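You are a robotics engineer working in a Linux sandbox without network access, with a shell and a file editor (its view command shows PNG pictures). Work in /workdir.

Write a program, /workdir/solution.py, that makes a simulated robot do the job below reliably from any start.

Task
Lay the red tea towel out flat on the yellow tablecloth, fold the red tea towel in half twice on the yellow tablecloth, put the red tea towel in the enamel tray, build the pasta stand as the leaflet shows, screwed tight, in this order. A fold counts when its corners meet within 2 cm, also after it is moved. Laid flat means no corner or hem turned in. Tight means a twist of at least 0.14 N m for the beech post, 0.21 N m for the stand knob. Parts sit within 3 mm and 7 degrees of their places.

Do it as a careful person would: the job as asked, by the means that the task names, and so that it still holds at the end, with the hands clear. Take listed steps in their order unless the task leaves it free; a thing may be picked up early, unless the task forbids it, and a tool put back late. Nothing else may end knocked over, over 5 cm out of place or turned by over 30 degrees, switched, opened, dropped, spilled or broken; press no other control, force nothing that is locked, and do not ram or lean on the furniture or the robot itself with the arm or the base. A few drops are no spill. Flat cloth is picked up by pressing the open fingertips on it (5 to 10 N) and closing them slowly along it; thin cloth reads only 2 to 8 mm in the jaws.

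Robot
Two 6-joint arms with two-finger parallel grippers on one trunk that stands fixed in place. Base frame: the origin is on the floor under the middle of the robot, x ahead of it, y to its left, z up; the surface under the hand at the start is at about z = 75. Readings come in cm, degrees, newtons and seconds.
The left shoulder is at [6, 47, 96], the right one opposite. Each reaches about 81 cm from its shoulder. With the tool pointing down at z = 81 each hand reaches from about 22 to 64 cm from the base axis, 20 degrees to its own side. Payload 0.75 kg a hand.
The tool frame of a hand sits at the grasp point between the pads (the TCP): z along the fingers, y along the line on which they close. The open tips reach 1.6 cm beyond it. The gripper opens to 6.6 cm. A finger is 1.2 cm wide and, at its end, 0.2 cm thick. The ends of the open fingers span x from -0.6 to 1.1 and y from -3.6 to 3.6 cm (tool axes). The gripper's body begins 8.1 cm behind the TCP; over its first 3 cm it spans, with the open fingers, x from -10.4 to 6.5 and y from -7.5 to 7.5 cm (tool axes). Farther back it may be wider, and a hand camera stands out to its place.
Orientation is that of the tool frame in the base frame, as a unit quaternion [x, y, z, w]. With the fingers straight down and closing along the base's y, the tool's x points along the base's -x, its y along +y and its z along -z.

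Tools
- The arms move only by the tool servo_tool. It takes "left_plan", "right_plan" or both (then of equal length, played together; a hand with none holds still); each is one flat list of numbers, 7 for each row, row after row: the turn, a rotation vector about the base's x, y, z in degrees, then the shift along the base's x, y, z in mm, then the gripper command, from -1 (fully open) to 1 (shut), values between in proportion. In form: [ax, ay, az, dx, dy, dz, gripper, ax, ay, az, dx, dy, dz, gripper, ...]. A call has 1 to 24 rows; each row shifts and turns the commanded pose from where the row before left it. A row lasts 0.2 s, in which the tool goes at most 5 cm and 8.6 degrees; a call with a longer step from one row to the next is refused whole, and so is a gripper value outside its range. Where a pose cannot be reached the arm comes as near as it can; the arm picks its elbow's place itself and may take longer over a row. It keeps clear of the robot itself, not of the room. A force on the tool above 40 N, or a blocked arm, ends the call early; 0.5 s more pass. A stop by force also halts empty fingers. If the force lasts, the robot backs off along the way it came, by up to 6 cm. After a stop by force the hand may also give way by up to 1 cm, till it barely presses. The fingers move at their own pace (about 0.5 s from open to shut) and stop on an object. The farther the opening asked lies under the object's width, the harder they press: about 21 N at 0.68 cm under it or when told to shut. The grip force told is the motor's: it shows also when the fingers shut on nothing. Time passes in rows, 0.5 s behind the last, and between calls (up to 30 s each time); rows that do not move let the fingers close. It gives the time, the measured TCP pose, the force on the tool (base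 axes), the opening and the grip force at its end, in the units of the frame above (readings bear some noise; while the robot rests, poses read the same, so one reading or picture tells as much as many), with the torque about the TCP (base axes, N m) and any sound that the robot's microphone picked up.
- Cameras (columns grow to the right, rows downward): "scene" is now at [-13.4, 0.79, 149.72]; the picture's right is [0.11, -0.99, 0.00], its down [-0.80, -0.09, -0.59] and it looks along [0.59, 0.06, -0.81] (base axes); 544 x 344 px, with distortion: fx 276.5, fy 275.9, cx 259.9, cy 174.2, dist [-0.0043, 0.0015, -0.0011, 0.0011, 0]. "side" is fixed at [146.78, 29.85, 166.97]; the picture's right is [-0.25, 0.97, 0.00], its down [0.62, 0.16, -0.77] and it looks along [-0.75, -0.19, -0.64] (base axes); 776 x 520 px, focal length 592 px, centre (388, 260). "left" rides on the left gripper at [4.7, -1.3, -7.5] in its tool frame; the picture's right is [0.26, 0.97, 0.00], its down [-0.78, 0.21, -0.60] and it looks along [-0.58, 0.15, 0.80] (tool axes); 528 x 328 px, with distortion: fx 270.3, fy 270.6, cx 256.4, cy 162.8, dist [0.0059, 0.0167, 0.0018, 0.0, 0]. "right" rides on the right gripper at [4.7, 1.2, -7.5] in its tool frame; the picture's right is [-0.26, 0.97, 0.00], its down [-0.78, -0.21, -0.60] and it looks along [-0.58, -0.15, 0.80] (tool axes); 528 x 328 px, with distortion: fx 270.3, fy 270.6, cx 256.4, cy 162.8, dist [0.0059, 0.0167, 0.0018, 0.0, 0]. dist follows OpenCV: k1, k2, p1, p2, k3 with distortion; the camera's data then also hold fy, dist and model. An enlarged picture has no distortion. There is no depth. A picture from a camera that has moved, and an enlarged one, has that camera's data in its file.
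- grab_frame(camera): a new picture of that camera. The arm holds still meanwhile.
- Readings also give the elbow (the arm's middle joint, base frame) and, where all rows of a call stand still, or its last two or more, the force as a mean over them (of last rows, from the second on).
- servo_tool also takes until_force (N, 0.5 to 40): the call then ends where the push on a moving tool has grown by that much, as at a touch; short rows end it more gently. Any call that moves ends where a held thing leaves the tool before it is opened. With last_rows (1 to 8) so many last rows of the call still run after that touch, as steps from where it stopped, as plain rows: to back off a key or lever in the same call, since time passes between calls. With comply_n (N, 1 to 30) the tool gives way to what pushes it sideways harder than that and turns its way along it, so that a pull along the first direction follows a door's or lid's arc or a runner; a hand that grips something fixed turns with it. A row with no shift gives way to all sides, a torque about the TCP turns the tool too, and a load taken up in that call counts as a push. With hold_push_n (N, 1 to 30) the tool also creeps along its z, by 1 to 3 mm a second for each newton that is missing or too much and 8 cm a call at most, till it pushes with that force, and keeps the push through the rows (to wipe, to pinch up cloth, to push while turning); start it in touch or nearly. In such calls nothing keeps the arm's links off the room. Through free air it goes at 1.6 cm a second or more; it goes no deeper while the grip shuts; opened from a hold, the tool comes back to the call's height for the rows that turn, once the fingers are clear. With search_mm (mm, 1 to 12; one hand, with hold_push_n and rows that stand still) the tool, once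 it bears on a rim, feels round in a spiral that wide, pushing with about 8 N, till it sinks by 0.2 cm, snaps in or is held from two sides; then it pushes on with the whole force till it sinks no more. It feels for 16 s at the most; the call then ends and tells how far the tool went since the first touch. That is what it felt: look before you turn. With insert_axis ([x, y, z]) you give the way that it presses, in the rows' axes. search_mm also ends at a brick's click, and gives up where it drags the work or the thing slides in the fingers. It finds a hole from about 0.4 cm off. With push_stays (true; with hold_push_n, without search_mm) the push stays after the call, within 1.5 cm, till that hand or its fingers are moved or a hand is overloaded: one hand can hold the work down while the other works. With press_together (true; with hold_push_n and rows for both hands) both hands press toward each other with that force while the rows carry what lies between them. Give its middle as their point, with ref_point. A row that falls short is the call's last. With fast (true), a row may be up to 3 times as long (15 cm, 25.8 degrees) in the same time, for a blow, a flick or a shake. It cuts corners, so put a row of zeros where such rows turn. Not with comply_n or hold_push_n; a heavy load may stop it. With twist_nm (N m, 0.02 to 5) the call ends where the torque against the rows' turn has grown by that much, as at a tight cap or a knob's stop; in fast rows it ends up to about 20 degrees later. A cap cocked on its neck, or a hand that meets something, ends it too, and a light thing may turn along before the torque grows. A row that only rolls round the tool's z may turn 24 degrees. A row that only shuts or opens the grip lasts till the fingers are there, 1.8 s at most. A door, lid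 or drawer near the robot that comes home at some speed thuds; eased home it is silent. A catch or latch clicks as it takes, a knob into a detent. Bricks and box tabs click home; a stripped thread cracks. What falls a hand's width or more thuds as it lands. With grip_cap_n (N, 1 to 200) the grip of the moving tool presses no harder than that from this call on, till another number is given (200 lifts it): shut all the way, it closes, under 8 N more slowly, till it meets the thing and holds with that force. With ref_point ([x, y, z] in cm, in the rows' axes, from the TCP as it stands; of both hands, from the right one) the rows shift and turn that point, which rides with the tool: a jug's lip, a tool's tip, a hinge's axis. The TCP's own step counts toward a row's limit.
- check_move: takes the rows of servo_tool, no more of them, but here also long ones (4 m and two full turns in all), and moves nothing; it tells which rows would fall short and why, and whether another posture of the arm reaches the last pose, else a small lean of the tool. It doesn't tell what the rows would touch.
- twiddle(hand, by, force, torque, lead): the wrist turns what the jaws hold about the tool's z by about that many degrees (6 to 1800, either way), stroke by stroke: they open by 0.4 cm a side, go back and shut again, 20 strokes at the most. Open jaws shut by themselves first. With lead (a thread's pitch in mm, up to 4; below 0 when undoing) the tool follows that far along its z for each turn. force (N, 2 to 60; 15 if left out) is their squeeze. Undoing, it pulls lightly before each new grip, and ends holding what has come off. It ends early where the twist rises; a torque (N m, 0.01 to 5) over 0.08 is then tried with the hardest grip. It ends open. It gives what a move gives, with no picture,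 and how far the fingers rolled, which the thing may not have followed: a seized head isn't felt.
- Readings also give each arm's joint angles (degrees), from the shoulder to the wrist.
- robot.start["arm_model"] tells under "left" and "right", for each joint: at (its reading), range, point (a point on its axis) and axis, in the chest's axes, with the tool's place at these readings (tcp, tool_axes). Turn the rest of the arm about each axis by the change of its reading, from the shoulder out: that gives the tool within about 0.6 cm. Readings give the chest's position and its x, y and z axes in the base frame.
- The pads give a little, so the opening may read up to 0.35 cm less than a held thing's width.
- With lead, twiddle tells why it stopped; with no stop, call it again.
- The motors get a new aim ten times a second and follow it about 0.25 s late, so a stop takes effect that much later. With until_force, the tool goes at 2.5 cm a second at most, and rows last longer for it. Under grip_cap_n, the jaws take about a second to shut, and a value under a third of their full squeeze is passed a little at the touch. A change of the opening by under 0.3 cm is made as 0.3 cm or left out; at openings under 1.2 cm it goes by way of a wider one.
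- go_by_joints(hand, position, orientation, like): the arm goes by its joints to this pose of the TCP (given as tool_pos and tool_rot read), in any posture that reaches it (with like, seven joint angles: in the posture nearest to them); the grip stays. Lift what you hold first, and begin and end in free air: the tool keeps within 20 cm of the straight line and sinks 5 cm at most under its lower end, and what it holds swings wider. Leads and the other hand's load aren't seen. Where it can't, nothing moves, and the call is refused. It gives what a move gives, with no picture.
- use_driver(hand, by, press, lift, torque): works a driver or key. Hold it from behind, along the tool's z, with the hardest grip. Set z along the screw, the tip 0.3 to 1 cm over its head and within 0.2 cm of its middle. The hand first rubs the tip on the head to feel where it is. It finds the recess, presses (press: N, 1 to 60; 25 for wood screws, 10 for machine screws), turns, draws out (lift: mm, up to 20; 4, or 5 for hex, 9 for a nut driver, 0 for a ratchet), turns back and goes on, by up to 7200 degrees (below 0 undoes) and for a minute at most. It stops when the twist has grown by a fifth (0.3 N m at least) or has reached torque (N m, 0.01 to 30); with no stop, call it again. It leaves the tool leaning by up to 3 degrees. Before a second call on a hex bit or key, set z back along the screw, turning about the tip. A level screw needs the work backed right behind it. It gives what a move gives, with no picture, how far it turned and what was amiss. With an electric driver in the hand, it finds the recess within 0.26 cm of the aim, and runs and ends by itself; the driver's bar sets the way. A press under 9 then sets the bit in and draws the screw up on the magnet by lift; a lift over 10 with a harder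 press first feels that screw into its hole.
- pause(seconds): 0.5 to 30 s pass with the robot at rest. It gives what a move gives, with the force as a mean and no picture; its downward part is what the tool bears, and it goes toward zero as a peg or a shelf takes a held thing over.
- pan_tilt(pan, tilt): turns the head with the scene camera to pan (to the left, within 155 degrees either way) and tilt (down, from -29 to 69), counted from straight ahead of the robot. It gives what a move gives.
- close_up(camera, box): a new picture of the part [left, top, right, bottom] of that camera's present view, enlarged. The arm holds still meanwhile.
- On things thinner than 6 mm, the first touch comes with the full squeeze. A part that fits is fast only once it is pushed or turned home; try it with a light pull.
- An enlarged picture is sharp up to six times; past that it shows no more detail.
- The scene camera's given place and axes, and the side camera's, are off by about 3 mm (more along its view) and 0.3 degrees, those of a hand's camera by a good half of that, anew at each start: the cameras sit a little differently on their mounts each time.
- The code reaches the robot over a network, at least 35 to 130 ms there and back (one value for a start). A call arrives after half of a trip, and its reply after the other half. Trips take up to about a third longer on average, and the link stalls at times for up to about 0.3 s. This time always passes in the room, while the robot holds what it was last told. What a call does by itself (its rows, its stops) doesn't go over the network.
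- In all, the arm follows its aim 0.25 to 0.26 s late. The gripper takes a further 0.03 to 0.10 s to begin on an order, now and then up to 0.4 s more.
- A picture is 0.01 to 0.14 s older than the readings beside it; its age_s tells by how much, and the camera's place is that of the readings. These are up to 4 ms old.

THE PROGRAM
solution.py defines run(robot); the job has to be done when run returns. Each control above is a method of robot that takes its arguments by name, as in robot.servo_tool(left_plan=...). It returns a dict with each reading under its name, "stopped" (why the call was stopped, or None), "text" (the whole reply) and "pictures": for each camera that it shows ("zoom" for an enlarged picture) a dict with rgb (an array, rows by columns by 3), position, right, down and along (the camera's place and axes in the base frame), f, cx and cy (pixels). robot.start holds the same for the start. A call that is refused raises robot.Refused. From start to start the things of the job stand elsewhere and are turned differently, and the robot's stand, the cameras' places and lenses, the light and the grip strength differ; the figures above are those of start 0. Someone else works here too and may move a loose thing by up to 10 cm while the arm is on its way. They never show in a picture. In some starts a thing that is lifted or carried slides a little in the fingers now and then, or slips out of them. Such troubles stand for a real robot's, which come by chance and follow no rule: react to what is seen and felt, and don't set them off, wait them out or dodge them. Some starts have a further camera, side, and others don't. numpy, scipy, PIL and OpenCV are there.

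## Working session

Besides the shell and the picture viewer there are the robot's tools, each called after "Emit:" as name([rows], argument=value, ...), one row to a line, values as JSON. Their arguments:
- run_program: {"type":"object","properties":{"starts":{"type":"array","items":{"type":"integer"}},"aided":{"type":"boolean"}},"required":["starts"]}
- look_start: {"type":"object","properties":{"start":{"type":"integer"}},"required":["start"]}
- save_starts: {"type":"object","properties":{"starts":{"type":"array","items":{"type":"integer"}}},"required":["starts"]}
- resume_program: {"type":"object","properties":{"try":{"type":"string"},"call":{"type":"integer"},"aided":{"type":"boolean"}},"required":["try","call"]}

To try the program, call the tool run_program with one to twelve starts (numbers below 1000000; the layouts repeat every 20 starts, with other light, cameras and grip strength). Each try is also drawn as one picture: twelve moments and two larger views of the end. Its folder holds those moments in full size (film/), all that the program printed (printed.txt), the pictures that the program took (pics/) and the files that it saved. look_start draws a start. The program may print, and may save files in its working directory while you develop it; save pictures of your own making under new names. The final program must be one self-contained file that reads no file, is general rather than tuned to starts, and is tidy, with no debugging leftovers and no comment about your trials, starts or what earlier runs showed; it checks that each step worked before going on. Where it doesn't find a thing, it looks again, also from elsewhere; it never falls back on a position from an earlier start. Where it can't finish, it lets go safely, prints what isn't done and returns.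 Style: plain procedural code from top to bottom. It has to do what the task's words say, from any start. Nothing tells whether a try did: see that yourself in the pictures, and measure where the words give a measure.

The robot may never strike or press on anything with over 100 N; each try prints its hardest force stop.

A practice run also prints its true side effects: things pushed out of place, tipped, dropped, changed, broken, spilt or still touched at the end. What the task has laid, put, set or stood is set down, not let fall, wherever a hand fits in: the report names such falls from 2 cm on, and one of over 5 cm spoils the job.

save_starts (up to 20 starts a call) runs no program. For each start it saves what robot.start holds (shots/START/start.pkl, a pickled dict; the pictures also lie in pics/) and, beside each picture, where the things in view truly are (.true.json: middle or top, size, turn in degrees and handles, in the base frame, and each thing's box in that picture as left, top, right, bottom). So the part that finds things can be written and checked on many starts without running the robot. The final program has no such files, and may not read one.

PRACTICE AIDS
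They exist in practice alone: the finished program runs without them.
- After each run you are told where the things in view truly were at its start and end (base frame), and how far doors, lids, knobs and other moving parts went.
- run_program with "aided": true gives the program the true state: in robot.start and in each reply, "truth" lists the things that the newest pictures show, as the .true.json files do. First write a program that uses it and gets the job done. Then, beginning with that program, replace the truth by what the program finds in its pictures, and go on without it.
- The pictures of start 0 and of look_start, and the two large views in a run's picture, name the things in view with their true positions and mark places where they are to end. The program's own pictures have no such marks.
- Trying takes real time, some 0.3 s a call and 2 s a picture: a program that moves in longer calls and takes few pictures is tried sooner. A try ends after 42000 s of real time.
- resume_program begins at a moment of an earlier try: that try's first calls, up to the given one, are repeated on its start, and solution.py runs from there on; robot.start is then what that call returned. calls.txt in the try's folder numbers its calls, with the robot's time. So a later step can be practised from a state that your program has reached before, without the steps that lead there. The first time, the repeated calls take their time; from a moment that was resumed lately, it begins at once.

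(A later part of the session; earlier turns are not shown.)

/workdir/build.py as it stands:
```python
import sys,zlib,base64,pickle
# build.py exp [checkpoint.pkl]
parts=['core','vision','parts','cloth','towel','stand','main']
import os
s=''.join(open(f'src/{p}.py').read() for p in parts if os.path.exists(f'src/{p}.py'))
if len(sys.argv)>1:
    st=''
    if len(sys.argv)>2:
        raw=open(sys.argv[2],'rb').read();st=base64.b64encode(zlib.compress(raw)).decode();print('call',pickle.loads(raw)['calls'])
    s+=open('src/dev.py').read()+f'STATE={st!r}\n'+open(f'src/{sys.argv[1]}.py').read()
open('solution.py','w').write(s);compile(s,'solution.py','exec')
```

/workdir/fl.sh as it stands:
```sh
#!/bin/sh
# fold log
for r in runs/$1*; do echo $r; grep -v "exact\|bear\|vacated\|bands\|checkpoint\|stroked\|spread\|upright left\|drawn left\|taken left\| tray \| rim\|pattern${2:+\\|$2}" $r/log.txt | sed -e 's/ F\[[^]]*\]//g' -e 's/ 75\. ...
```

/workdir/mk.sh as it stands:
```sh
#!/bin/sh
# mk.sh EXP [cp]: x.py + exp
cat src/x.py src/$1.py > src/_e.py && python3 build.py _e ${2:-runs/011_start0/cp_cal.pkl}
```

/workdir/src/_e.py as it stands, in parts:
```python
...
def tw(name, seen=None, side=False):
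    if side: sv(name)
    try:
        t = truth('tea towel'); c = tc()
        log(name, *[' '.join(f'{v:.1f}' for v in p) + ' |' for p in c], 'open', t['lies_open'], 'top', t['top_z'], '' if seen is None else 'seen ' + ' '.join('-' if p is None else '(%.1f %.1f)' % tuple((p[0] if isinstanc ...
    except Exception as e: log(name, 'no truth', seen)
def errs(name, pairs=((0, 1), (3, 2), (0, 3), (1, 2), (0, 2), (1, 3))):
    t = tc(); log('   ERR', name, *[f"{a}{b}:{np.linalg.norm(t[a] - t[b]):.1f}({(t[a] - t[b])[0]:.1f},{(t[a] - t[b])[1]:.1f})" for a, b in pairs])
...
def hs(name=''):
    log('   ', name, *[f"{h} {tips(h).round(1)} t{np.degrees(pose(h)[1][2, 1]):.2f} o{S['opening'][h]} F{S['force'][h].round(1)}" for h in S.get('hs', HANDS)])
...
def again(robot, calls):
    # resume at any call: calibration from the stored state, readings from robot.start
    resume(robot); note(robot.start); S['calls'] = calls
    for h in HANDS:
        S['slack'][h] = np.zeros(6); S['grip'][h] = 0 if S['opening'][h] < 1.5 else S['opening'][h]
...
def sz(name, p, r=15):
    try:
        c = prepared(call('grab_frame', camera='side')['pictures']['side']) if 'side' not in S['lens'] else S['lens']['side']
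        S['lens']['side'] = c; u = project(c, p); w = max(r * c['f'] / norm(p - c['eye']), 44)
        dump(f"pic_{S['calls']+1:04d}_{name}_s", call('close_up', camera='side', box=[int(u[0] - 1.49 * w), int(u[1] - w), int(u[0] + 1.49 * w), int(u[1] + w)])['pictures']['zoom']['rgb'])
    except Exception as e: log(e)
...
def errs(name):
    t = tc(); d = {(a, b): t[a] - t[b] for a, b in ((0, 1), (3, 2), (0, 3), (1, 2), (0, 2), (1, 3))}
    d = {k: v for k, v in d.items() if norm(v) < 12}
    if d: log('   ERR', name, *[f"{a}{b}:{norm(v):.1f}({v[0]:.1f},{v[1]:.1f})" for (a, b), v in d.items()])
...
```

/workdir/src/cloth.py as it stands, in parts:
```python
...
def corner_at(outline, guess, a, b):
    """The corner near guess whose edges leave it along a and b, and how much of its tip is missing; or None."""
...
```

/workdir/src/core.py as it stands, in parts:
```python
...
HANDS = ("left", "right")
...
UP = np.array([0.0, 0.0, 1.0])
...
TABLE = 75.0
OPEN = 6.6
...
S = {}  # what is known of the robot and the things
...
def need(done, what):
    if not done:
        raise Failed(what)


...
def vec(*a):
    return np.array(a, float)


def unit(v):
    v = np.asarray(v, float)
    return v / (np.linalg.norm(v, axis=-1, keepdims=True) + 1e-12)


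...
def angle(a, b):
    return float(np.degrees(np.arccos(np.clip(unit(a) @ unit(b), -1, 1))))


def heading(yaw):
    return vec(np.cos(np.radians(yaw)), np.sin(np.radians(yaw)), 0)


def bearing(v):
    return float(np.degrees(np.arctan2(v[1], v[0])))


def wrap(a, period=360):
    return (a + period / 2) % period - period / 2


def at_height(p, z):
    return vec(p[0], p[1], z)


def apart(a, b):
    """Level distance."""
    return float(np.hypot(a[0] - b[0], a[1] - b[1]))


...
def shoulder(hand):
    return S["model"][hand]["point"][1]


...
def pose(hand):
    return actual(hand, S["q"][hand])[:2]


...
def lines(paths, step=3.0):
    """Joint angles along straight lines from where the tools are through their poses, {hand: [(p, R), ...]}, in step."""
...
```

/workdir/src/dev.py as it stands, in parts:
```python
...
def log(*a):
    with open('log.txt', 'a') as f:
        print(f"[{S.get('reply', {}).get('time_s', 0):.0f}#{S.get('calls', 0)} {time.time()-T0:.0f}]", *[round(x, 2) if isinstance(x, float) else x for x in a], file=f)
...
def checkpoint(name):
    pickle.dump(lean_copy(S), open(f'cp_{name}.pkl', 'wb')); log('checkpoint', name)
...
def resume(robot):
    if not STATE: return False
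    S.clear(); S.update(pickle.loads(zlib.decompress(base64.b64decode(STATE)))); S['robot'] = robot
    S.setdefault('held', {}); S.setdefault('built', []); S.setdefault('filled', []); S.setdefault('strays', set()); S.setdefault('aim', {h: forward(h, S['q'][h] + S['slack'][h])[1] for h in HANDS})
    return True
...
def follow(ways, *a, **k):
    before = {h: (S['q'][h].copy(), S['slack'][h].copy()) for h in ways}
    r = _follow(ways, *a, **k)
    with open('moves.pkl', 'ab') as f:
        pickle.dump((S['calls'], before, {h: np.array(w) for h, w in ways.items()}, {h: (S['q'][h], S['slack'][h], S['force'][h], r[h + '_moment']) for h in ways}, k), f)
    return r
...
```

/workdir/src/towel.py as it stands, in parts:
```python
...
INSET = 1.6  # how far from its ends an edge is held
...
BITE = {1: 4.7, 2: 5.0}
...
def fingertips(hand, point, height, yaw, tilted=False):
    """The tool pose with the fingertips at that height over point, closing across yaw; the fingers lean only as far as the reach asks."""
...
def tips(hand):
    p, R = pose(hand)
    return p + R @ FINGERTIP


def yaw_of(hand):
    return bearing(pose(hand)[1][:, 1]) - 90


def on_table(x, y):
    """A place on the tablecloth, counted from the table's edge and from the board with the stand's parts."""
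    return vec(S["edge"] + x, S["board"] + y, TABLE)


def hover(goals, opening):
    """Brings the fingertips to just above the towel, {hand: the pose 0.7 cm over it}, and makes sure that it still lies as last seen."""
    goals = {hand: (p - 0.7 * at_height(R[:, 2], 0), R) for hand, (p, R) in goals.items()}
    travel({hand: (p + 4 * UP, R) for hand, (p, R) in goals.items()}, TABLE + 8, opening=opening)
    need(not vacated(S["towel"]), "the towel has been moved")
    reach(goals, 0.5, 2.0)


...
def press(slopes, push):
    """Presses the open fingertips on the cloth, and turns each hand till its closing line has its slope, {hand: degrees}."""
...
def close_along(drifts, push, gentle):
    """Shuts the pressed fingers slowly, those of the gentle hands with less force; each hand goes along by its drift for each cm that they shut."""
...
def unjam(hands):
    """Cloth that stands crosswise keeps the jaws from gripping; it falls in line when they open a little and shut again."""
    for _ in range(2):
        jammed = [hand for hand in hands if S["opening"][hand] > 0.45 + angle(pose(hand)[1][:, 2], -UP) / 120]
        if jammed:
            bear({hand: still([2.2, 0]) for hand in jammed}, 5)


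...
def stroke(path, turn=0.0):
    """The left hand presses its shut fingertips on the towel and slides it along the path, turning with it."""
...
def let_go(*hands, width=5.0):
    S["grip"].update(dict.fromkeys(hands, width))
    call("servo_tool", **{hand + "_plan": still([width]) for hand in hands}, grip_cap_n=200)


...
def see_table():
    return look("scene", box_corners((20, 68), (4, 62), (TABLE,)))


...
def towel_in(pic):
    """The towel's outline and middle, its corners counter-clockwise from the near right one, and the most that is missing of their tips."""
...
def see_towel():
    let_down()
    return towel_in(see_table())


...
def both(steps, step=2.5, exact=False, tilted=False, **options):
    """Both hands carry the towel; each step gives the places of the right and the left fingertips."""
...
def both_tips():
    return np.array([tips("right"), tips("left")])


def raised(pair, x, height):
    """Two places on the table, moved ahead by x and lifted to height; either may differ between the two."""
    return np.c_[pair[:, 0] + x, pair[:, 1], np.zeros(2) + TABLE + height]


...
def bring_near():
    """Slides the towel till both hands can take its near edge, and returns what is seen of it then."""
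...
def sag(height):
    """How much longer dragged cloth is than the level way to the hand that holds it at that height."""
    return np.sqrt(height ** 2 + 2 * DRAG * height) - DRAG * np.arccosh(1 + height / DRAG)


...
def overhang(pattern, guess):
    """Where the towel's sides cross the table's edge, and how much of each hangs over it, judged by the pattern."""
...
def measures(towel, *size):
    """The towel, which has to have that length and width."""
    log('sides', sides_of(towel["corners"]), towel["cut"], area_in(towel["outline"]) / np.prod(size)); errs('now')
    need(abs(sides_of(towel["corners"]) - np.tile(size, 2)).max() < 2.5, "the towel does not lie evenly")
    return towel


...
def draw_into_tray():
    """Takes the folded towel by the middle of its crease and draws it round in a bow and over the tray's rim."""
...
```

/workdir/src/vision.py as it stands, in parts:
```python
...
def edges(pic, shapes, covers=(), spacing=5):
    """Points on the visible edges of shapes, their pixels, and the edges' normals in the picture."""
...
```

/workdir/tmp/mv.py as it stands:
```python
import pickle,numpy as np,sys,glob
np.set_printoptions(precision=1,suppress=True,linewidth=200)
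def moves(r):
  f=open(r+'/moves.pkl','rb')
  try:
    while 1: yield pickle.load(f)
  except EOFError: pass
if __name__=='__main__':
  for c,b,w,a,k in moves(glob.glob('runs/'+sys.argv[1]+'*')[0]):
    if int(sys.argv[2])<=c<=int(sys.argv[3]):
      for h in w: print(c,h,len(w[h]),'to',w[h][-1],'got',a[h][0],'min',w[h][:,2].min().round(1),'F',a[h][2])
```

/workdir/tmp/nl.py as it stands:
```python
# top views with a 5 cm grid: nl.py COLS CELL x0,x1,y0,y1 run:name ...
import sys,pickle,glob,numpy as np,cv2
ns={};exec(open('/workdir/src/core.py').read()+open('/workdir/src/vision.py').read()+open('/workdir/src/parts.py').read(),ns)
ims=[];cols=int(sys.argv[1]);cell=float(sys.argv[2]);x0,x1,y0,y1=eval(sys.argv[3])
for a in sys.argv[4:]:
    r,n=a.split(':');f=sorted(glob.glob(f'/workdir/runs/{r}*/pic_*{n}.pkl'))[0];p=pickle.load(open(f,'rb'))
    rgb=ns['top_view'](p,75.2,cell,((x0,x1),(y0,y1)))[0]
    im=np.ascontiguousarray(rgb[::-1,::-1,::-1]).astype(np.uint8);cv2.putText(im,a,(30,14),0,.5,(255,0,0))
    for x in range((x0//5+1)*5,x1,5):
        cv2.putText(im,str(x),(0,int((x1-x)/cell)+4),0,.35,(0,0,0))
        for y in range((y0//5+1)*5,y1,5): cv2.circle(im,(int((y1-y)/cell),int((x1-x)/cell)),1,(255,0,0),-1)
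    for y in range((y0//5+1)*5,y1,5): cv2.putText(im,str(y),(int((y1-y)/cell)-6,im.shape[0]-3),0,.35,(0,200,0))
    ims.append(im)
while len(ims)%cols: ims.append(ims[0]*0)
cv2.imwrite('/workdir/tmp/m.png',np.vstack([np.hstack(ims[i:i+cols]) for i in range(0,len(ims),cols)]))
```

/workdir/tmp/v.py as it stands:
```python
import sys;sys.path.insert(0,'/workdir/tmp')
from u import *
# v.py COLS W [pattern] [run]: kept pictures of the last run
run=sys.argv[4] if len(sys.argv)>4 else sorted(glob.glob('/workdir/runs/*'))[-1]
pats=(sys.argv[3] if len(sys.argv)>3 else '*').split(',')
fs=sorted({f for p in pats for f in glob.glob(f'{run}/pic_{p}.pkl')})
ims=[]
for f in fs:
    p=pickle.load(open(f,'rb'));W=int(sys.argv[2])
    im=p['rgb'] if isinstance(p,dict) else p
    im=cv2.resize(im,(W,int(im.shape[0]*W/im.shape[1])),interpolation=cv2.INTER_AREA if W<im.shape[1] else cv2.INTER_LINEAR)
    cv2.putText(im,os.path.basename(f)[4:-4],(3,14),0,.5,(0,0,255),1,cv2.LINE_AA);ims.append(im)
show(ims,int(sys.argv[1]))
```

```bash
cd /workdir && ./fl.sh 094; python3 tmp/mv.py 094 200 222; ls runs/094_start3 runs/094_start3/film | head -80
```

```text
runs/094_start3
#181 seen 30.3 26.4| 30.5 26.9| 53.6 43.0| 52.5 43.4| seen (40.1 12.6) (61.4 27.2) (52.4 42.9) (29.5 26.5)
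#190 seen 23.6 32.0| 24.1 32.5| 51.9 33.5| 51.0 34.5| seen (23.6 15.1) (50.9 15.5) (50.8 33.4) (23.3 31.9)
#190 sides [27.35 17.94 27.59 16.73] 0.48 0.92
#190 ERR now 01:0.6(-0.5,-0.4) 32:1.3(-0.9,0.9)
#196 pinched left [27.4 30.3 75.1] o0.36 right [27.7 17.5 75.3] o0.51
#200 taken 22.8 31.2 83.0|22.8 32.2 81.1|44.7 33.5| 43.5 34.5| 
#200 hang [22.37 23.29]
#204 hang left [ 23.9 29.7 101.1] o0.36 right [ 23.8 15.3 100.3] o0.3
#204 hang 24.6 30.4 102.8|24.6 31.4 100.9|24.5 29.4 76.5|24.2 30.9 78.6| 
#206 dip left [19.3 30.1 86.7] o0.36 right [19.1 15.2 85.7] o0.33
#206 dip 20.0 30.9 88.4|20.0 32.1 86.6|20.1 29.6 62.1|19.3 31.8 64.4| 
#207 stopped: servo_tool stopped in row 8 (right hand): the force on the tool passed its limit at 40 N (the readings are from after the stop); the com
#210 drawn 38.0 30.6 82.3|38.1 31.8 80.4|20.1 28.9 69.8|20.0 32.1 72.0| 
#210 over [5.4 8.6] goal 5.3 sides [12.6 31.6]
#213 drawn 41.4 30.2 82.3|41.7 31.4 80.5|20.1 30.9 73.8|22.2 34.0| 
#213 over [3.5 6. ] goal 5.3 sides [14.2 33.6]
#215 upright 32.9 31.1 83.8|32.8 32.4 82.0|19.6 30.9 73.3|21.5 34.0 74.8| 
#215 OVER [3.2 6.3] sides [14.4 33.4] hang [21.87 23.09]
#216 low left [22.8 31.7 76.5] o0.33 right [25.2 17.1 77.3] o0.33
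#216 low 24.1 32.5 78.4|22.9 33.5 77.0|18.6 30.1 71.3|19.8 33.8 72.7| 
#219 stopped: servo_tool stopped in row 3 (left hand): the force on the tool passed its limit at 40 N (the readings are from after the stop); the comm
#220 over left [20.4 31.6 76.1] o0.33 right [20.8 16.8 76.3] o0.33
#220 over 21.8 32.4 77.9|20.8 33.5 76.4|19.9 30.4 68.0|20.1 33.8 69.9| 
#221 open 20.8 31.4 78.1|19.9 32.6 71.2|20.1 30.1 68.0|20.1 33.5 69.9| 
#222 push left [18.9 32. 77.5] o2.64 right [19.9 16.2 76.6] o2.64
#222 push 20.5 32.0 68.5|21.1 32.6 69.3|21.8 30.1 67.4|21.0 33.5 69.3| 
#225 FAILED the towel is not to be seen
201 right 6 to [ 70.5  45.7  46.7  -2.3  55.3 -20.2] got [ 71.   47.1  43.8  -1.6  56.1 -20.5] min 42.3 F [ 3.6 17.7  0.5]
201 left 6 to [ 38.3 -10.3 122.9  -4.1  64.8 123.9] got [ 39.1 -10.  123.1  -3.3  64.  124.3] min 122.9 F [ 0.1 -6.  -4. ]
202 right 9 to [ 74.6  39.2  45.2  -2.2  61.4 -16.1] got [ 75.   40.   43.3  -2.1  61.4 -16.3] min 42.6 F [ 2.9 24.   2. ]
202 left 9 to [ 45.6 -21.2 117.9  -4.1  80.7 131. ] got [ 45.8 -20.7 117.3  -3.4  80.6 130.7] min 116.2 F [  3.7 -16.9  -0.5]
203 right 1 to [ 74.6  39.2  45.2  -2.2  61.4 -16.1] got [ 75.   39.   45.3  -2.1  60.6 -15.7] min 45.2 F [ 2.5 34.9  3.8]
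203 left 1 to [ 45.6 -21.2 117.9  -4.1  80.7 131. ] got [ 45.8 -21.2 117.8  -2.9  80.4 130.8] min 117.9 F [  3.9 -26.6  -0.4]
204 right 1 to [ 74.6  39.2  45.2  -2.2  61.4 -16.1] got [ 75.   39.1  44.7  -2.   61.2 -16.2] min 45.2 F [-1.9 17.6 -1.3]
204 left 1 to [ 45.6 -21.2 117.9  -4.1  80.7 131. ] got [ 45.9 -21.3 118.   -3.   80.4 130.8] min 117.9 F [  2.8 -29.6  -0.7]
205 right 14 to [ 79.   51.6  45.4  -2.1  62.7 -11.7] got [ 79.1  48.6  48.8  -2.2  59.9 -11.9] min 43.9 F [ 1.7 36.1  3.6]
205 left 14 to [ 55.  -16.6 143.8  -4.3  50.4 140.8] got [ 55.4 -17.3 143.1  -6.   50.6 143.4] min 119.6 F [ -0.1 -32.8   3.2]
206 right 2 to [ 79.   51.6  45.4  -2.1  62.7 -11.7] got [ 79.1  51.7  45.   -2.3  62.6 -11.7] min 45.4 F [-1.6 23.2  1.8]
206 left 2 to [ 55.  -16.6 143.8  -4.3  50.4 140.8] got [ 55.2 -16.5 144.   -5.   49.9 141.6] min 143.5 F [  0.2 -36.5   0.5]
207 right 17 to [ 65.   58.9  46.4  -2.3  40.4 -21.3] got [ 74.6  53.5  43.9  -2.3  59.1 -15.2] min 43.3 F [-2.7 -2.2 -1.2]
207 left 17 to [ 29.9  15.9 119.3  -4.2  42.2 111.3] got [ 44.   -5.8 136.2  -4.2  47.8 127.7] min 119.3 F [ 3.4 -6.4 -2.1]
208 right 12 to [ 65.   58.9  46.4  -2.3  40.4 -21.3] got [ 65.6  58.6  47.1  -1.8  40.  -21.5] min 45.6 F [-3.4 -2.   1.1]
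208 left 12 to [ 29.9  15.9 119.3  -4.2  42.2 111.3] got [ 30.5  15.6 120.1  -3.1  41.8 111.2] min 119.3 F [-5.3 -4.7  0.4]
209 right 1 to [ 65.   58.9  46.4  -2.3  40.4 -21.3] got [ 65.1  59.2  45.6  -1.7  40.6 -21.6] min 46.4 F [-3.2  3.7  0.9]
209 left 1 to [ 29.9  15.9 119.3  -4.2  42.2 111.3] got [ 30.4  15.8 119.3  -4.1  42.1 111.6] min 119.3 F [-5.2 -7.7  1.4]
211 right 4 to [65.  58.  48.8 -2.3 36.9 -8.5] got [65.1 58.3 48.1 -3.3 37.6 -7.9] min 46.5 F [ 6.  19.6 -2. ]
211 left 4 to [ 28.   20.1 112.   -4.2  45.3  96.7] got [ 28.6  20.1 112.4  -3.9  44.8  96.8] min 112.0 F [ -7.7 -11.    1. ]
212 left 1 to [ 28.   20.1 112.   -4.2  45.3  96.7] got [ 28.2  20.3 111.7  -3.4  45.5  96.2] min 112.0 F [ -9.1 -13.2   1. ]
214 right 7 to [ 67.   57.8  47.2  -2.4  42.7 -32.2] got [ 67.4  57.2  47.7  -1.5  42.  -32. ] min 47.2 F [-1.2 11.1 -0.7]
214 left 7 to [ 36.4   7.6 129.1  -4.3  40.7 130.9] got [ 34.8   7.1 128.5  -5.5  41.8 130.1] min 114.4 F [  5.1 -14.9  -3. ]
216 right 10 to [ 61.1  64.1  51.4  54.9  46.8 -72.5] got [ 62.5  62.9  52.   54.4  46.8 -70.8] min 46.8 F [-4.8 24.3 -1.2]
216 left 10 to [ 30.2  20.7 131.9  13.   52.3 118.1] got [ 30.4  20.4 131.5  14.3  51.8 118.4] min 130.3 F [  0.6 -22.4   5.8]
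217 right 6 to [ 64.9  64.3  50.7  52.5  51.5 -47.5] got [ 64.7  63.3  51.4  52.9  50.3 -47.9] min 50.7 F [-7.  23.  -0.5]
217 left 6 to [ 31.2  21.3 134.   15.   52.  104.8] got [ 31.7  21.1 133.7  15.6  51.8 106.2] min 131.9 F [  6.5 -32.9   2.5]
218 right 2 to [ 64.9  64.3  50.7  52.5  51.5 -47.5] got [ 64.9  64.2  50.1  52.9  51.6 -47.3] min 50.7 F [-7.5 27.4  0.6]
218 left 2 to [ 31.2  21.3 134.   15.   52.  104.8] got [ 31.7  21.4 133.9  15.6  51.7 104.5] min 133.9 F [  4.6 -36.8   3.2]
219 right 1 to [ 64.9  64.3  50.7  52.5  51.5 -47.5] got [ 65.2  64.4  50.1  53.1  51.5 -47.4] min 50.7 F [-3.6 -0.7  0.4]
220 right 1 to [ 64.9  64.3  50.7  52.5  51.5 -47.5] got [ 65.3  64.   51.2  53.3  50.9 -48. ] min 50.7 F [ 2.9 15.7 -2.3]
222 left 4 to [ 33.5  17.2 136.9  16.8  52.3 105.9] got [ 33.2  17.4 136.6  16.4  52.8 105.7] min 134.2 F [ 3.8 -2.8 -3.9]
222 right 4 to [ 66.4  60.6  55.3  53.3  49.9 -47.7] got [ 66.1  61.6  54.9  52.4  50.1 -47.3] min 51.8 F [ 6.1 10.4 -3.4]
runs/094_start3:
calls.txt
film
film.png
log.txt
moves.pkl
pic_0181_scene.pkl
pic_0183_scene.pkl
pic_0190_scene.pkl
pic_0192_scene.pkl
pic_0200_scene.pkl
pic_0210_scene.pkl
pic_0213_scene.pkl
pic_0215_scene.pkl
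pic_0225_scene.pkl
pics
printed.txt
solution.py

runs/094_start3/film:
00_224s.png
01_236s.png
02_249s.png
03_263s.png
04_280s.png
05_297s.png
06_314s.png
07_331s.png
08_350s.png
09_369s.png
10_389s.png
11_394s.png
```

```bash
cd /workdir
cp src/towel.py tmp/towel_094.py
cat > src/e38.py <<'E'
LIMIT = 900
def gather(edges, layers=1, gentle=(), bite=5.4, flip=False):
    goals, slopes, gap = {}, {}, min(OPEN - bite, 0.9)
    for hand, (point, inward) in edges.items():
        yaw = bearing(inward) + (90 if angle(inward, heading(bearing(point - shoulder(hand)) - 60)) < 130 and not flip else -90)
        goals[hand] = fingertips(hand, point + (bite - gap) / 2 * inward, 0.7, yaw)
        slopes[hand] = max(0.8 * layers - 0.3, 0) * np.sign(goals[hand][1][:, 1] @ inward)
    hover(goals, bite + gap)
    press(slopes, 7)
    hs('pressed')
    close_along({hand: inward / 2 for hand, (_, inward) in edges.items()}, 7, gentle)
    need(min(S["opening"][hand] for hand in edges) > 0.15, "a hand did not get hold of the towel")

def take_far_edge(towel, bite, layers):
    corners = towel["corners"]
    v = unit(corners[2] - corners[1])
    u = -np.cross(v, UP)
    back, beside = (towel["outline"] - corners[1]) @ u, (towel["outline"] - corners[1]) @ v
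    beside = beside[abs(back - 3) < 1]
    pair = corners[1] + np.outer((np.median(beside[beside < 5]) + INSET, np.median(beside[beside > 5]) - INSET), v)
    log('planned', pair[:, :2].ravel())
    gather(dict(right=(pair[0], u), left=(pair[1], u)), layers, (), bite, True)
    hs('shut')
    unjam(HANDS)
    hs('pinched'); tw('pinched')
    S["twist"] = {hand: wrap(yaw_of(hand) - bearing(tips("left") - tips("right"))) for hand in HANDS}
    return pair

def near_end():
    t = towel_in(see_table())
    o = t["outline"]
    found = [corner_at(o, o[np.argmin(o @ (heading(0) + heading(s)))], heading(0), heading(s)) for s in (90, -90)]
    log('near', *[f and f[0][:2] for f in found])
    return np.array([f[0] for f in found])

def fold(length, width, layers):
    c = measures(bring_near(), length, width)["corners"]
    stroke([c.mean(0), c.mean(0) + (S["edge"] + (19 if layers == 2 else 21.5) - c[1:3, 0].mean()) * heading(0)])
    towel = see_towel(); errs('out')
    pair = take_far_edge(towel, BITE[layers], layers)
    held = both_tips()
    span = min(apart(*pair), apart(*held) + 0.3)
    y = pair[1, 1] - span
    pair = np.array([(S["edge"], y, TABLE), (S["edge"], y + span, TABLE)])
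    hang = length - 4.7
    h = next(h for h in np.arange(3, 30, 0.25) if 21 + sag(h) > hang + 2)
    both([raised(held, 0.5, 1.5), raised(pair, 19, 0.5 * h), raised(pair, 21, h)], 1.2, True)
    near = near_end(); hs('drawn'); errs('drawn'); sz('drawn', pair.mean(0) + vec(12, 0, 0), 14)
    checkpoint('drawn')
    x0 = near[:, 0] - S["edge"]
    top = hang - length / 2 - 1.6
    pair[:, 1] += near[1, 1] - INSET - pair[1, 1]
    way = [(x0 + length / 2 - back * top, max(height * top, 1.4)) for back, height, _ in map(heading, (100, 75, 50, 25))]
    both([raised(pair, *at) for at in way] + [raised(pair, x0 + 5.0, 1.2)], 1.2, True)
    near_end(); hs('low'); sz('low', pair.mean(0) + vec(9, 0, 0), 10)
    checkpoint('low')
    let_go(*HANDS, width=2.6)
    follow(lines({hand: [(pose(hand)[0] + by, pose(hand)[1]) for by in (vec(-0.3, 0, 0.8), vec(-2, 0, 1.2), vec(-2, 0, 8))] for hand in HANDS}, 1.0))
    c = see_towel()["corners"]; errs('released'); sz('rel', c.mean(0), 10)
    checkpoint('released')
    start = c[1:3].mean(0) - 2 * heading(0)
    out = at_height((S["edge"] + 2, start[1]), TABLE)
    stroke([start, out, out + (length / 2 - 1) * heading(0)])

def run(robot):
    resume(robot); S["board"] += np.random.uniform(-0.2, 0.2)
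    try:
        fold(28, 19, 2); c = see_towel()['corners']; errs('F2'); sz('f2', c.mean(0), 10); checkpoint('fold2')
        draw_into_tray()
    except Failed as e: log('FAILED', e)
E
./mk.sh e38 runs/093_start3/cp_turned.pkl; cat tmp/d3.py | head -80
```

```text
call 180
exec(open('/workdir/tmp/dry.py').read())
VERB=int(sys.argv[1]) if len(sys.argv)>1 else 0
H=(34,20,42,32,31,40,25,30); ROPE=(42,19,55,15,68,26,55,28); ROPE2=(26,14.5,45,14,68,26,45,28); TRI=(27,24,44,14,44,47,27,40); CR=(26,15,62,16,60,37,27,34); OV=(22,14,54,14,54,42,22,42); FL=(25.5,14.5,63,14.5,63,42.2,25.5,42.2)
seq=[H,ROPE,ROPE,ROPE2,TRI,OV,CR,CR,CR,OV,FL,FL,(22,14,35,14,35,42,22,42),(25,14,44,14,44,42,25,42),(25,14,44,14,44,42,25,42),
     (25.5,15,53,15,53,34,25.5,34),(22,13,31,13,31,32,22,32),(24.5,13,38.5,13,38.5,32,24.5,32)]; n=[0]
def pts(a): return np.c_[np.reshape(a,(-1,2)),np.full(len(a)//2,75.)]
def see_(pic):
    c=pts(seq[min(n[0],len(seq)-1)]); n[0]+=1; print('see',sys._getframe(2).f_code.co_name,c[:,:2].ravel()); return dict(pic=None,outline=np.vstack([np.linspace(a,b,80) for a,b in zip(c,np.roll(c,-1,0))]),corners=c,cut=0.2,middle=c.mean(0))
def close_(d,p,*a):
    for h in d:
        pp,RR=ns['pose'](h); ns['move'](h,pp+5.7*d[h]-0.6*ns['UP'],RR); S['opening'][h]=.3; S['grip'][h]=0
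no=lambda *a,**k:0
Z=np.zeros((320,390),bool); S['towel']=pts((1,2,3,4,5,9)); tray=[(np.array([40,48.,75]),10)]
_mt=ns['move_tray']; _lg=ns['let_go']
def lg(*h,**k):
    f=sys._getframe(1)
    if f.f_code.co_name=='move_tray': tray[0]=f.f_locals['goal']
    _lg(*h,**k)
T=Z.copy(); T[140:160,290:320]=1
ns.update(tw=no,towel_in=see_,errs=no,press=no,bear=no,close_along=close_,see_table=no,free_area=lambda m:(22.3,11.6),table_map=lambda p,z=0:dict(towel=T if z else Z,bare=Z),tray_in=lambda p:tray[0],let_go=lg,
  spread=lambda m:m-2.6,pattern_of=lambda t:[np.zeros(int(10*ns['sides_of'](t['corners'])[0]))]*5,top_check=no,overhang=lambda p,g:(pts((21.8,14.3,21.8,14.3+(27.5 if len(p[0])>330 else 19))),g),trailing=lambda l:np.array([l-3.2]*2),get_ready=lambda:ns['park'](),build_stand=no)
ns['setup']=no
ns['run'](R)
for hs_ in (['left'],['right'],['left','right']):
  for hh in (35,8):
    ns['travel']({h:ns['fingertips'](h,np.array([25,14+25*(h=='left'),75.]),hh,90) for h in hs_})
    for h in hs_: S['grip'][h]=0; S['opening'][h]=.3
    ns['let_down'](); print('let down',hs_)
```

Emit:
resume_program(try="093_start3", call=180, aided=true)

```text
start 3: the program ran to its end; ended at 357 s after 26 calls; force stops 0; side effects: towel tray was pushed out of place; stand hub is still touched; pasta towel is still touched; picture: runs/095_start3/film.png
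truly, at the start (base frame, cm): red tea towel middle [46.3, 26.5, 75.9], its own corners [[29.9, 33.9, 75.1], [28.1, 20.8, 75.1], [63.4, 20.1, 75.1], [61.7, 34.9, 75.1]], 51% lying open; yellow tablecloth top [58.6, 16.1, 75.0], turned -90.0 degrees; towel tray top [41.3, 52.3, 75.4], turned -93.0 degrees; marble foot middle [50.1, 3.1, 77.6], turned -90.0 degrees; walnut hub middle [34.6, 5.1, 77.0], turned -90.0 degrees; brass washer middle [49.1, -12.9, 76.9], turned -90.0 degrees; drying rod middle [36.1, -2.4, 77.1], turned -90.0 degrees; drying rod middle [36.1, -6.2, 77.1], turned -90.0 degrees; drying rod middle [36.1, -10.0, 77.1], turned -90.0 degrees; drying rod middle [36.1, -13.8, 77.1], turned -90.0 degrees; drying rod middle [36.1, -17.6, 77.1], turned -90.0 degrees; drying rod middle [36.1, -21.4, 77.1], turned -90.0 degrees; drying rod middle [36.1, -25.2, 77.1], turned -90.0 degrees; drying rod middle [36.1, -29.0, 77.1], turned -90.0 degrees; beech post middle [55.6, -17.8, 77.7], turned 0.0 degrees; stand knob middle [49.1, -20.9, 77.4], turned -90.0 degrees
truly, at the end (base frame, cm): red tea towel middle [28.7, 24.5, 74.2], its own corners [[37.6, 34.2, 76.9], [21.2, 33.0, 67.9], [21.6, 33.1, 67.8], [37.3, 33.6, 76.2]], 37% lying open; yellow tablecloth top [58.6, 16.1, 75.0], turned -90.0 degrees; towel tray top [46.1, 59.1, 75.4], turned -91.0 degrees; marble foot middle [50.1, 3.1, 77.6], turned -90.0 degrees; walnut hub middle [31.7, 5.0, 77.0], turned -90.0 degrees; brass washer middle [49.1, -12.9, 76.9], turned -90.0 degrees; drying rod middle [36.1, -2.5, 77.1], turned -90.0 degrees; drying rod middle [36.1, -6.3, 77.1], turned -90.0 degrees; drying rod middle [36.1, -10.1, 77.1], turned -90.0 degrees; drying rod middle [36.1,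 -13.9, 77.1], turned -90.0 degrees; drying rod middle [36.1, -17.7, 77.1], turned -90.0 degrees; drying rod middle [36.1, -21.5, 77.1], turned -90.0 degrees; drying rod middle [36.1, -25.3, 77.1], turned -90.0 degrees; drying rod middle [36.1, -29.1, 77.1], turned -90.0 degrees; beech post middle [55.5, -17.8, 77.7], turned 0.0 degrees; stand knob middle [49.1, -20.9, 77.4], turned -90.0 degrees
```

```bash
cd /workdir && ./fl.sh 095; python3 tmp/v.py 3 520 '*_s'
```

```text
runs/095_start3
#181 seen 30.3 26.4| 30.5 26.9| 53.6 43.0| 52.5 43.4| seen (40.1 12.6) (61.4 27.2) (52.4 43.2) (29.6 26.6)
#190 seen 23.6 32.2| 24.1 32.6| 51.9 33.8| 51.0 34.6| seen (23.6 15.2) (50.9 15.6) (50.9 33.6) (23.3 32.1)
#190 sides [27.36 18.02 27.69 16.85] 0.65 0.92
#190 ERR now 01:0.6(-0.5,-0.4) 32:1.3(-0.9,0.9)
#199 seen 21.0 32.1 66.9|21.4 32.5 67.2|41.9 33.4| 41.1 34.1| seen (21.5 14.4) (40.7 15.1) (41.1 33.2) (21.0 32.4)
#199 ERR out 01:0.6(-0.4,-0.4) 32:1.1(-0.8,0.8)
#199 planned [40.73 16.54 41.04 31.54]
#205 pressed left [38.6 31.5 74.9] o6.0 right [38.5 16. 76.2] o5.91
#206 FAILED a hand did not get hold of the towelTraceback (most recent call last):
  File "/workdir/tmp/v.py", line 13, in <module>
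    show(ims,int(sys.argv[1]))
    ~~~~^^^^^^^^^^^^^^^^^^^^^^
  File "/workdir/tmp/u.py", line 30, in show
    H=max(i.shape[0] for i in ims);W=max(i.shape[1] for i in ims)
ValueError: max() iterable argument is empty
```

```bash
cd /workdir && python3 - <<'E'
import sys; sys.path.append('tmp'); from ed import F
with F('e38') as f:
    f.rep('''    stroke([c.mean(0), c.mean(0) + (S["edge"] + (19 if layers == 2 else 21.5) - c[1:3, 0].mean()) * heading(0)])''',
'''    by = on_table(16.3, 1.2) - c[1]
    stroke([c.mean(0), c.mean(0) + by * vec(0.2, 1, 0), c.mean(0) + by])''')
    f.rep("    hs('pressed')\n","    hs('pressed'); log('lean', angle(pose('right')[1][:, 2], -UP))\n")
E
./mk.sh e38 runs/093_start3/cp_turned.pkl
```

```text
call 180
```

Emit:
resume_program(try="093_start3", call=180, aided=true)

```text
start 3: the program crashed; ended at 374 s after 35 calls; force stops 0; side effects: towel tray was pushed out of place; pasta towel is still touched; picture: runs/096_start3/film.png
truly, at the start (base frame, cm): red tea towel middle [46.3, 26.5, 75.9], its own corners [[29.9, 33.9, 75.1], [28.1, 20.8, 75.1], [63.4, 20.1, 75.1], [61.7, 34.9, 75.1]], 51% lying open; yellow tablecloth top [58.6, 16.1, 75.0], turned -90.0 degrees; towel tray top [41.3, 52.3, 75.4], turned -93.0 degrees; marble foot middle [50.1, 3.1, 77.6], turned -90.0 degrees; walnut hub middle [34.6, 5.1, 77.0], turned -90.0 degrees; brass washer middle [49.1, -12.9, 76.9], turned -90.0 degrees; drying rod middle [36.1, -2.4, 77.1], turned -90.0 degrees; drying rod middle [36.1, -6.2, 77.1], turned -90.0 degrees; drying rod middle [36.1, -10.0, 77.1], turned -90.0 degrees; drying rod middle [36.1, -13.8, 77.1], turned -90.0 degrees; drying rod middle [36.1, -17.6, 77.1], turned -90.0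 degrees; drying rod middle [36.1, -21.4, 77.1], turned -90.0 degrees; drying rod middle [36.1, -25.2, 77.1], turned -90.0 degrees; drying rod middle [36.1, -29.0, 77.1], turned -90.0 degrees; beech post middle [55.6, -17.8, 77.7], turned 0.0 degrees; stand knob middle [49.1, -20.9, 77.4], turned -90.0 degrees
truly, at the end (base frame, cm): red tea towel middle [33.4, 22.0, 75.9], its own corners [[33.1, 30.6, 75.7], [27.7, 31.5, 75.4], [27.6, 31.2, 75.1], [34.0, 30.5, 75.4]], 25% lying open; yellow tablecloth top [58.6, 16.1, 75.0], turned -90.0 degrees; towel tray top [46.1, 59.1, 75.4], turned -91.0 degrees; marble foot middle [50.1, 3.1, 77.6], turned -90.0 degrees; walnut hub middle [34.6, 5.1, 77.0], turned -90.0 degrees; brass washer middle [49.1, -12.9, 76.9], turned -90.0 degrees; drying rod middle [36.1, -2.4, 77.1], turned -90.0 degrees; drying rod middle [36.1, -6.2, 77.1], turned -90.0 degrees; drying rod middle [36.1, -10.0, 77.1], turned -90.0 degrees; drying rod middle [36.1, -13.8, 77.1], turned -90.0 degrees; drying rod middle [36.1, -17.6, 77.1], turned -90.0 degrees; drying rod middle [36.1, -21.4, 77.1], turned -90.0 degrees; drying rod middle [36.1, -25.2, 77.1], turned -90.0 degrees; drying rod middle [36.1, -29.0, 77.1], turned -90.0 degrees; beech post middle [55.6, -17.8, 77.7], turned 0.0 degrees; stand knob middle [49.1, -20.9, 77.4], turned -90.0 degrees
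Traceback (most recent call last):
  File "solution.py", line 2509, in run
    fold(28, 19, 2); c = see_towel()['corners']; errs('F2'); sz('f2', c.mean(0), 10); checkpoint('fold2')
    ~~~~^^^^^^^^^^^
  File "solution.py", line 2496, in fold
    near_end(); hs('low'); sz('low', pair.mean(0) + vec(9, 0, 0), 10)
    ~~~~~~~~^^
  File "solution.py", line 2474, in near_end
    return np.array([f[0] for f in found])
                     ~^^^
TypeError: 'NoneType' object is not subscriptable
```

```bash
cd /workdir && ./fl.sh 096; python3 tmp/v.py 3 520 '*_s'
```

```text
runs/096_start3
#181 seen 30.3 26.4| 30.5 26.9| 53.6 43.0| 52.5 43.4| seen (40.1 12.6) (61.4 27.2) (52.4 43.1) (29.6 26.6)
#190 seen 23.5 31.9| 24.0 32.2| 51.8 33.5| 50.9 34.5| seen (23.6 14.8) (51.0 15.2) (50.8 33.5) (23.4 31.8)
#190 sides [27.45 18.23 27.47 16.98] 0.64 0.92
#190 ERR now 01:0.6(-0.5,-0.3) 32:1.3(-0.9,0.9)
#200 seen 21.3 29.2 63.9|21.5 29.4 64.2|39.0 30.6| 38.2 31.2| seen (21.5 11.4) (38.0 12.5) (38.2 30.3) (21.1 29.7)
#200 ERR out 01:0.4(-0.2,-0.2) 32:1.1(-0.8,0.7)
#200 planned [37.98 13.76 38.15 28.76]
#204 pressed left [35.6 28.7 75. ] o5.88 right [36.1 13.7 75.3] o5.91
#204 lean 34.76
#205 shut left [33.8 28.5 75.1] o0.84 right [34.5 14. 75.5] o0.3
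#207 pinched left [33.2 28.6 75. ] o0.93 right [34.5 14. 75.5] o0.3
#207 pinched 21.4 27.9 64.3|21.5 27.9 64.5|35.1 30.2| 33.4 30.4| 
#210 seen 27.9 31.9| 27.9 31.4| 44.3 30.1 84.9|43.9 30.1 86.1| seen (25.6 14.7) (55.7 15.1) (51.6 34.4) (27.2 31.1)
#210 near [25.45 14.88] [27.23 31.09]
#210 ERR drawn 01:0.5(0.0,0.5) 32:1.3(-0.4,0.1)
#215 seen 28.1 31.8| 28.0 31.4| 34.4 30.8| 33.5 30.9 75.7| seen (26.0 13.8) (37.3 16.0) (41.1 28.2) (27.7 29.1)
#215 near None None
    return np.array([f[0] for f in found])
                     ~^^^
TypeError: 'NoneType' object is not subscriptable
```

```bash
cd /workdir && cat > src/e39.py <<'E'
def run(robot):
    again(robot, 215); length = 28
    try:
        hs('low'); sz('low', vec(32, 22, 76), 10)
        let_go(*HANDS, width=2.6); tw('open'); sz('open', vec(32, 22, 76), 10)
        follow(lines({hand: [(pose(hand)[0] + by, pose(hand)[1]) for by in (vec(-0.3, 0, 0.8), vec(-2, 0, 1.2), vec(-2, 0, 8))] for hand in HANDS}, 1.0))
        c = see_towel()["corners"]; errs('released'); sz('rel', c.mean(0), 10)
        checkpoint('released')
        start = c[1:3].mean(0) - 2 * heading(0)
        out = at_height((S["edge"] + 2, start[1]), TABLE)
        stroke([start, out, out + (length / 2 - 1) * heading(0)])
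        c = see_towel()['corners']; errs('F2'); sz('f2', c.mean(0), 10); checkpoint('fold2')
    except Failed as e: log('FAILED', e)
E
./mk.sh e39 runs/096_start3/cp_drawn.pkl
```

```text
call 211
```

Emit:
resume_program(try="096_start3", call=215, aided=true)

```text
start 3: the program ran to its end; ended at 402 s after 18 calls; force stops 0; side effects: towel tray was pushed out of place; picture: runs/097_start3/film.png
truly, at the start (base frame, cm): red tea towel middle [46.3, 26.5, 75.9], its own corners [[29.9, 33.9, 75.1], [28.1, 20.8, 75.1], [63.4, 20.1, 75.1], [61.7, 34.9, 75.1]], 51% lying open; yellow tablecloth top [58.6, 16.1, 75.0], turned -90.0 degrees; towel tray top [41.3, 52.3, 75.4], turned -93.0 degrees; marble foot middle [50.1, 3.1, 77.6], turned -90.0 degrees; walnut hub middle [34.6, 5.1, 77.0], turned -90.0 degrees; brass washer middle [49.1, -12.9, 76.9], turned -90.0 degrees; drying rod middle [36.1, -2.4, 77.1], turned -90.0 degrees; drying rod middle [36.1, -6.2, 77.1], turned -90.0 degrees; drying rod middle [36.1, -10.0, 77.1], turned -90.0 degrees; drying rod middle [36.1, -13.8, 77.1], turned -90.0 degrees; drying rod middle [36.1, -17.6, 77.1], turned -90.0 degrees; drying rod middle [36.1, -21.4, 77.1], turned -90.0 degrees; drying rod middle [36.1, -25.2, 77.1], turned -90.0 degrees; drying rod middle [36.1, -29.0, 77.1], turned -90.0 degrees; beech post middle [55.6, -17.8, 77.7], turned 0.0 degrees; stand knob middle [49.1, -20.9, 77.4], turned -90.0 degrees
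truly, at the end (base frame, cm): red tea towel middle [31.3, 21.6, 75.4], its own corners [[26.5, 32.7, 76.0], [26.4, 31.5, 75.3], [26.4, 31.0, 75.1], [27.3, 31.3, 75.9]], 28% lying open; yellow tablecloth top [58.6, 16.1, 75.0], turned -90.0 degrees; towel tray top [46.1, 59.1, 75.4], turned -91.0 degrees; marble foot middle [50.1, 3.1, 77.6], turned -90.0 degrees; walnut hub middle [34.6, 5.1, 77.0], turned -90.0 degrees; brass washer middle [49.1, -12.9, 76.9], turned -90.0 degrees; drying rod middle [36.1, -2.4, 77.1], turned -90.0 degrees; drying rod middle [36.1, -6.2, 77.1], turned -90.0 degrees; drying rod middle [36.1, -10.0, 77.1], turned -90.0 degrees; drying rod middle [36.1, -13.8, 77.1], turned -90.0 degrees; drying rod middle [36.1, -17.6, 77.1], turned -90.0 degrees; drying rod middle [36.1, -21.4, 77.1], turned -90.0 degrees; drying rod middle [36.1, -25.2, 77.1], turned -90.0 degrees; drying rod middle [36.1, -29.0, 77.1], turned -90.0 degrees; beech post middle [55.6, -17.8, 77.7], turned 0.0 degrees; stand knob middle [49.1, -20.9, 77.4], turned -90.0 degrees
```

```bash
cd /workdir && ./fl.sh 097; python3 tmp/v.py 2 620 '*_s'
```

```text
runs/097_start3
#215 low left [32.2 29.4 76.2] o0.9 right [30.5 14.7 76.4] o0.3
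#217 open 28.1 31.9| 28.0 31.4| 35.4 30.6 75.8|34.7 31.6 76.5| 
#221 seen 28.2 31.9| 28.2 31.6| 34.9 30.4 75.8|33.2 31.9 76.2| seen (24.0 13.5) (37.6 11.8) (41.4 30.8) (28.0 33.3)
#221 ERR released 01:0.4(0.0,0.4) 32:2.4(-1.7,1.6) 03:5.1(-5.0,0.0) 12:6.8(-6.7,1.2) 02:6.9(-6.7,1.6) 13:5.1(-5.0,-0.4)
#232 seen 26.8 31.8| 26.8 31.2| 27.7 31.6 75.9|26.9 33.0 76.0| seen (23.0 13.7) (35.2 11.4) (40.2 29.7) (26.2 31.9)
#232 ERR F2 01:0.5(0.0,0.5) 32:1.6(-0.8,1.4) 03:1.4(-0.1,-1.2) 12:1.2(-0.9,-0.3) 02:1.1(-0.9,0.2) 13:1.9(-0.1,-1.7)
```

View /workdir/tmp/m.png

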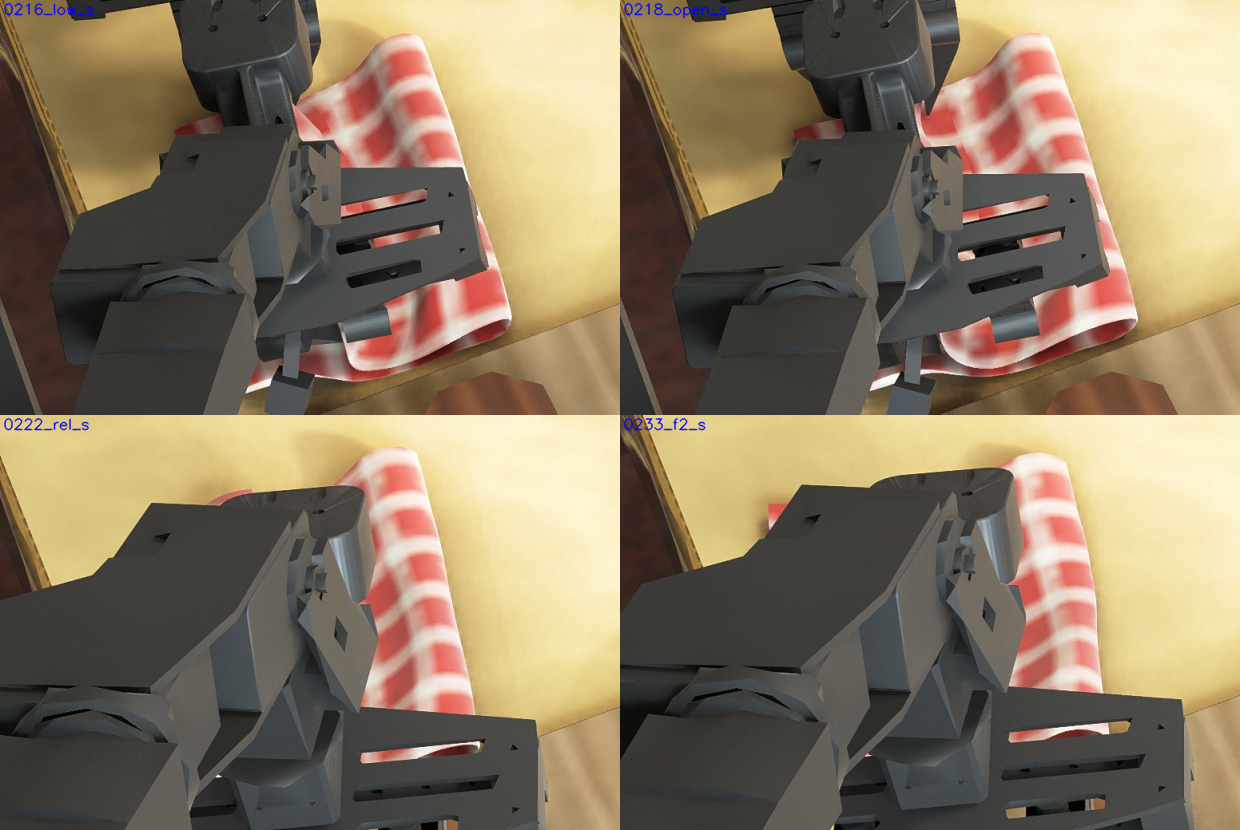

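```bash
cd /workdir && ls runs/096_start3/*.pkl runs/097_start3/*.pkl | grep scene; python3 tmp/nl.py 3 0.07 18,48,8,38 096_start3:0200_scene 096_start3:0210_scene 096_start3:0215_scene 097_start3:0221_scene 097_start3:0232_scene
```

```text
runs/096_start3/pic_0181_scene.pkl
runs/096_start3/pic_0183_scene.pkl
runs/096_start3/pic_0190_scene.pkl
runs/096_start3/pic_0192_scene.pkl
runs/096_start3/pic_0200_scene.pkl
runs/096_start3/pic_0202_scene.pkl
runs/096_start3/pic_0210_scene.pkl
runs/096_start3/pic_0215_scene.pkl
runs/097_start3/pic_0221_scene.pkl
runs/097_start3/pic_0224_scene.pkl
runs/097_start3/pic_0232_scene.pkl
```

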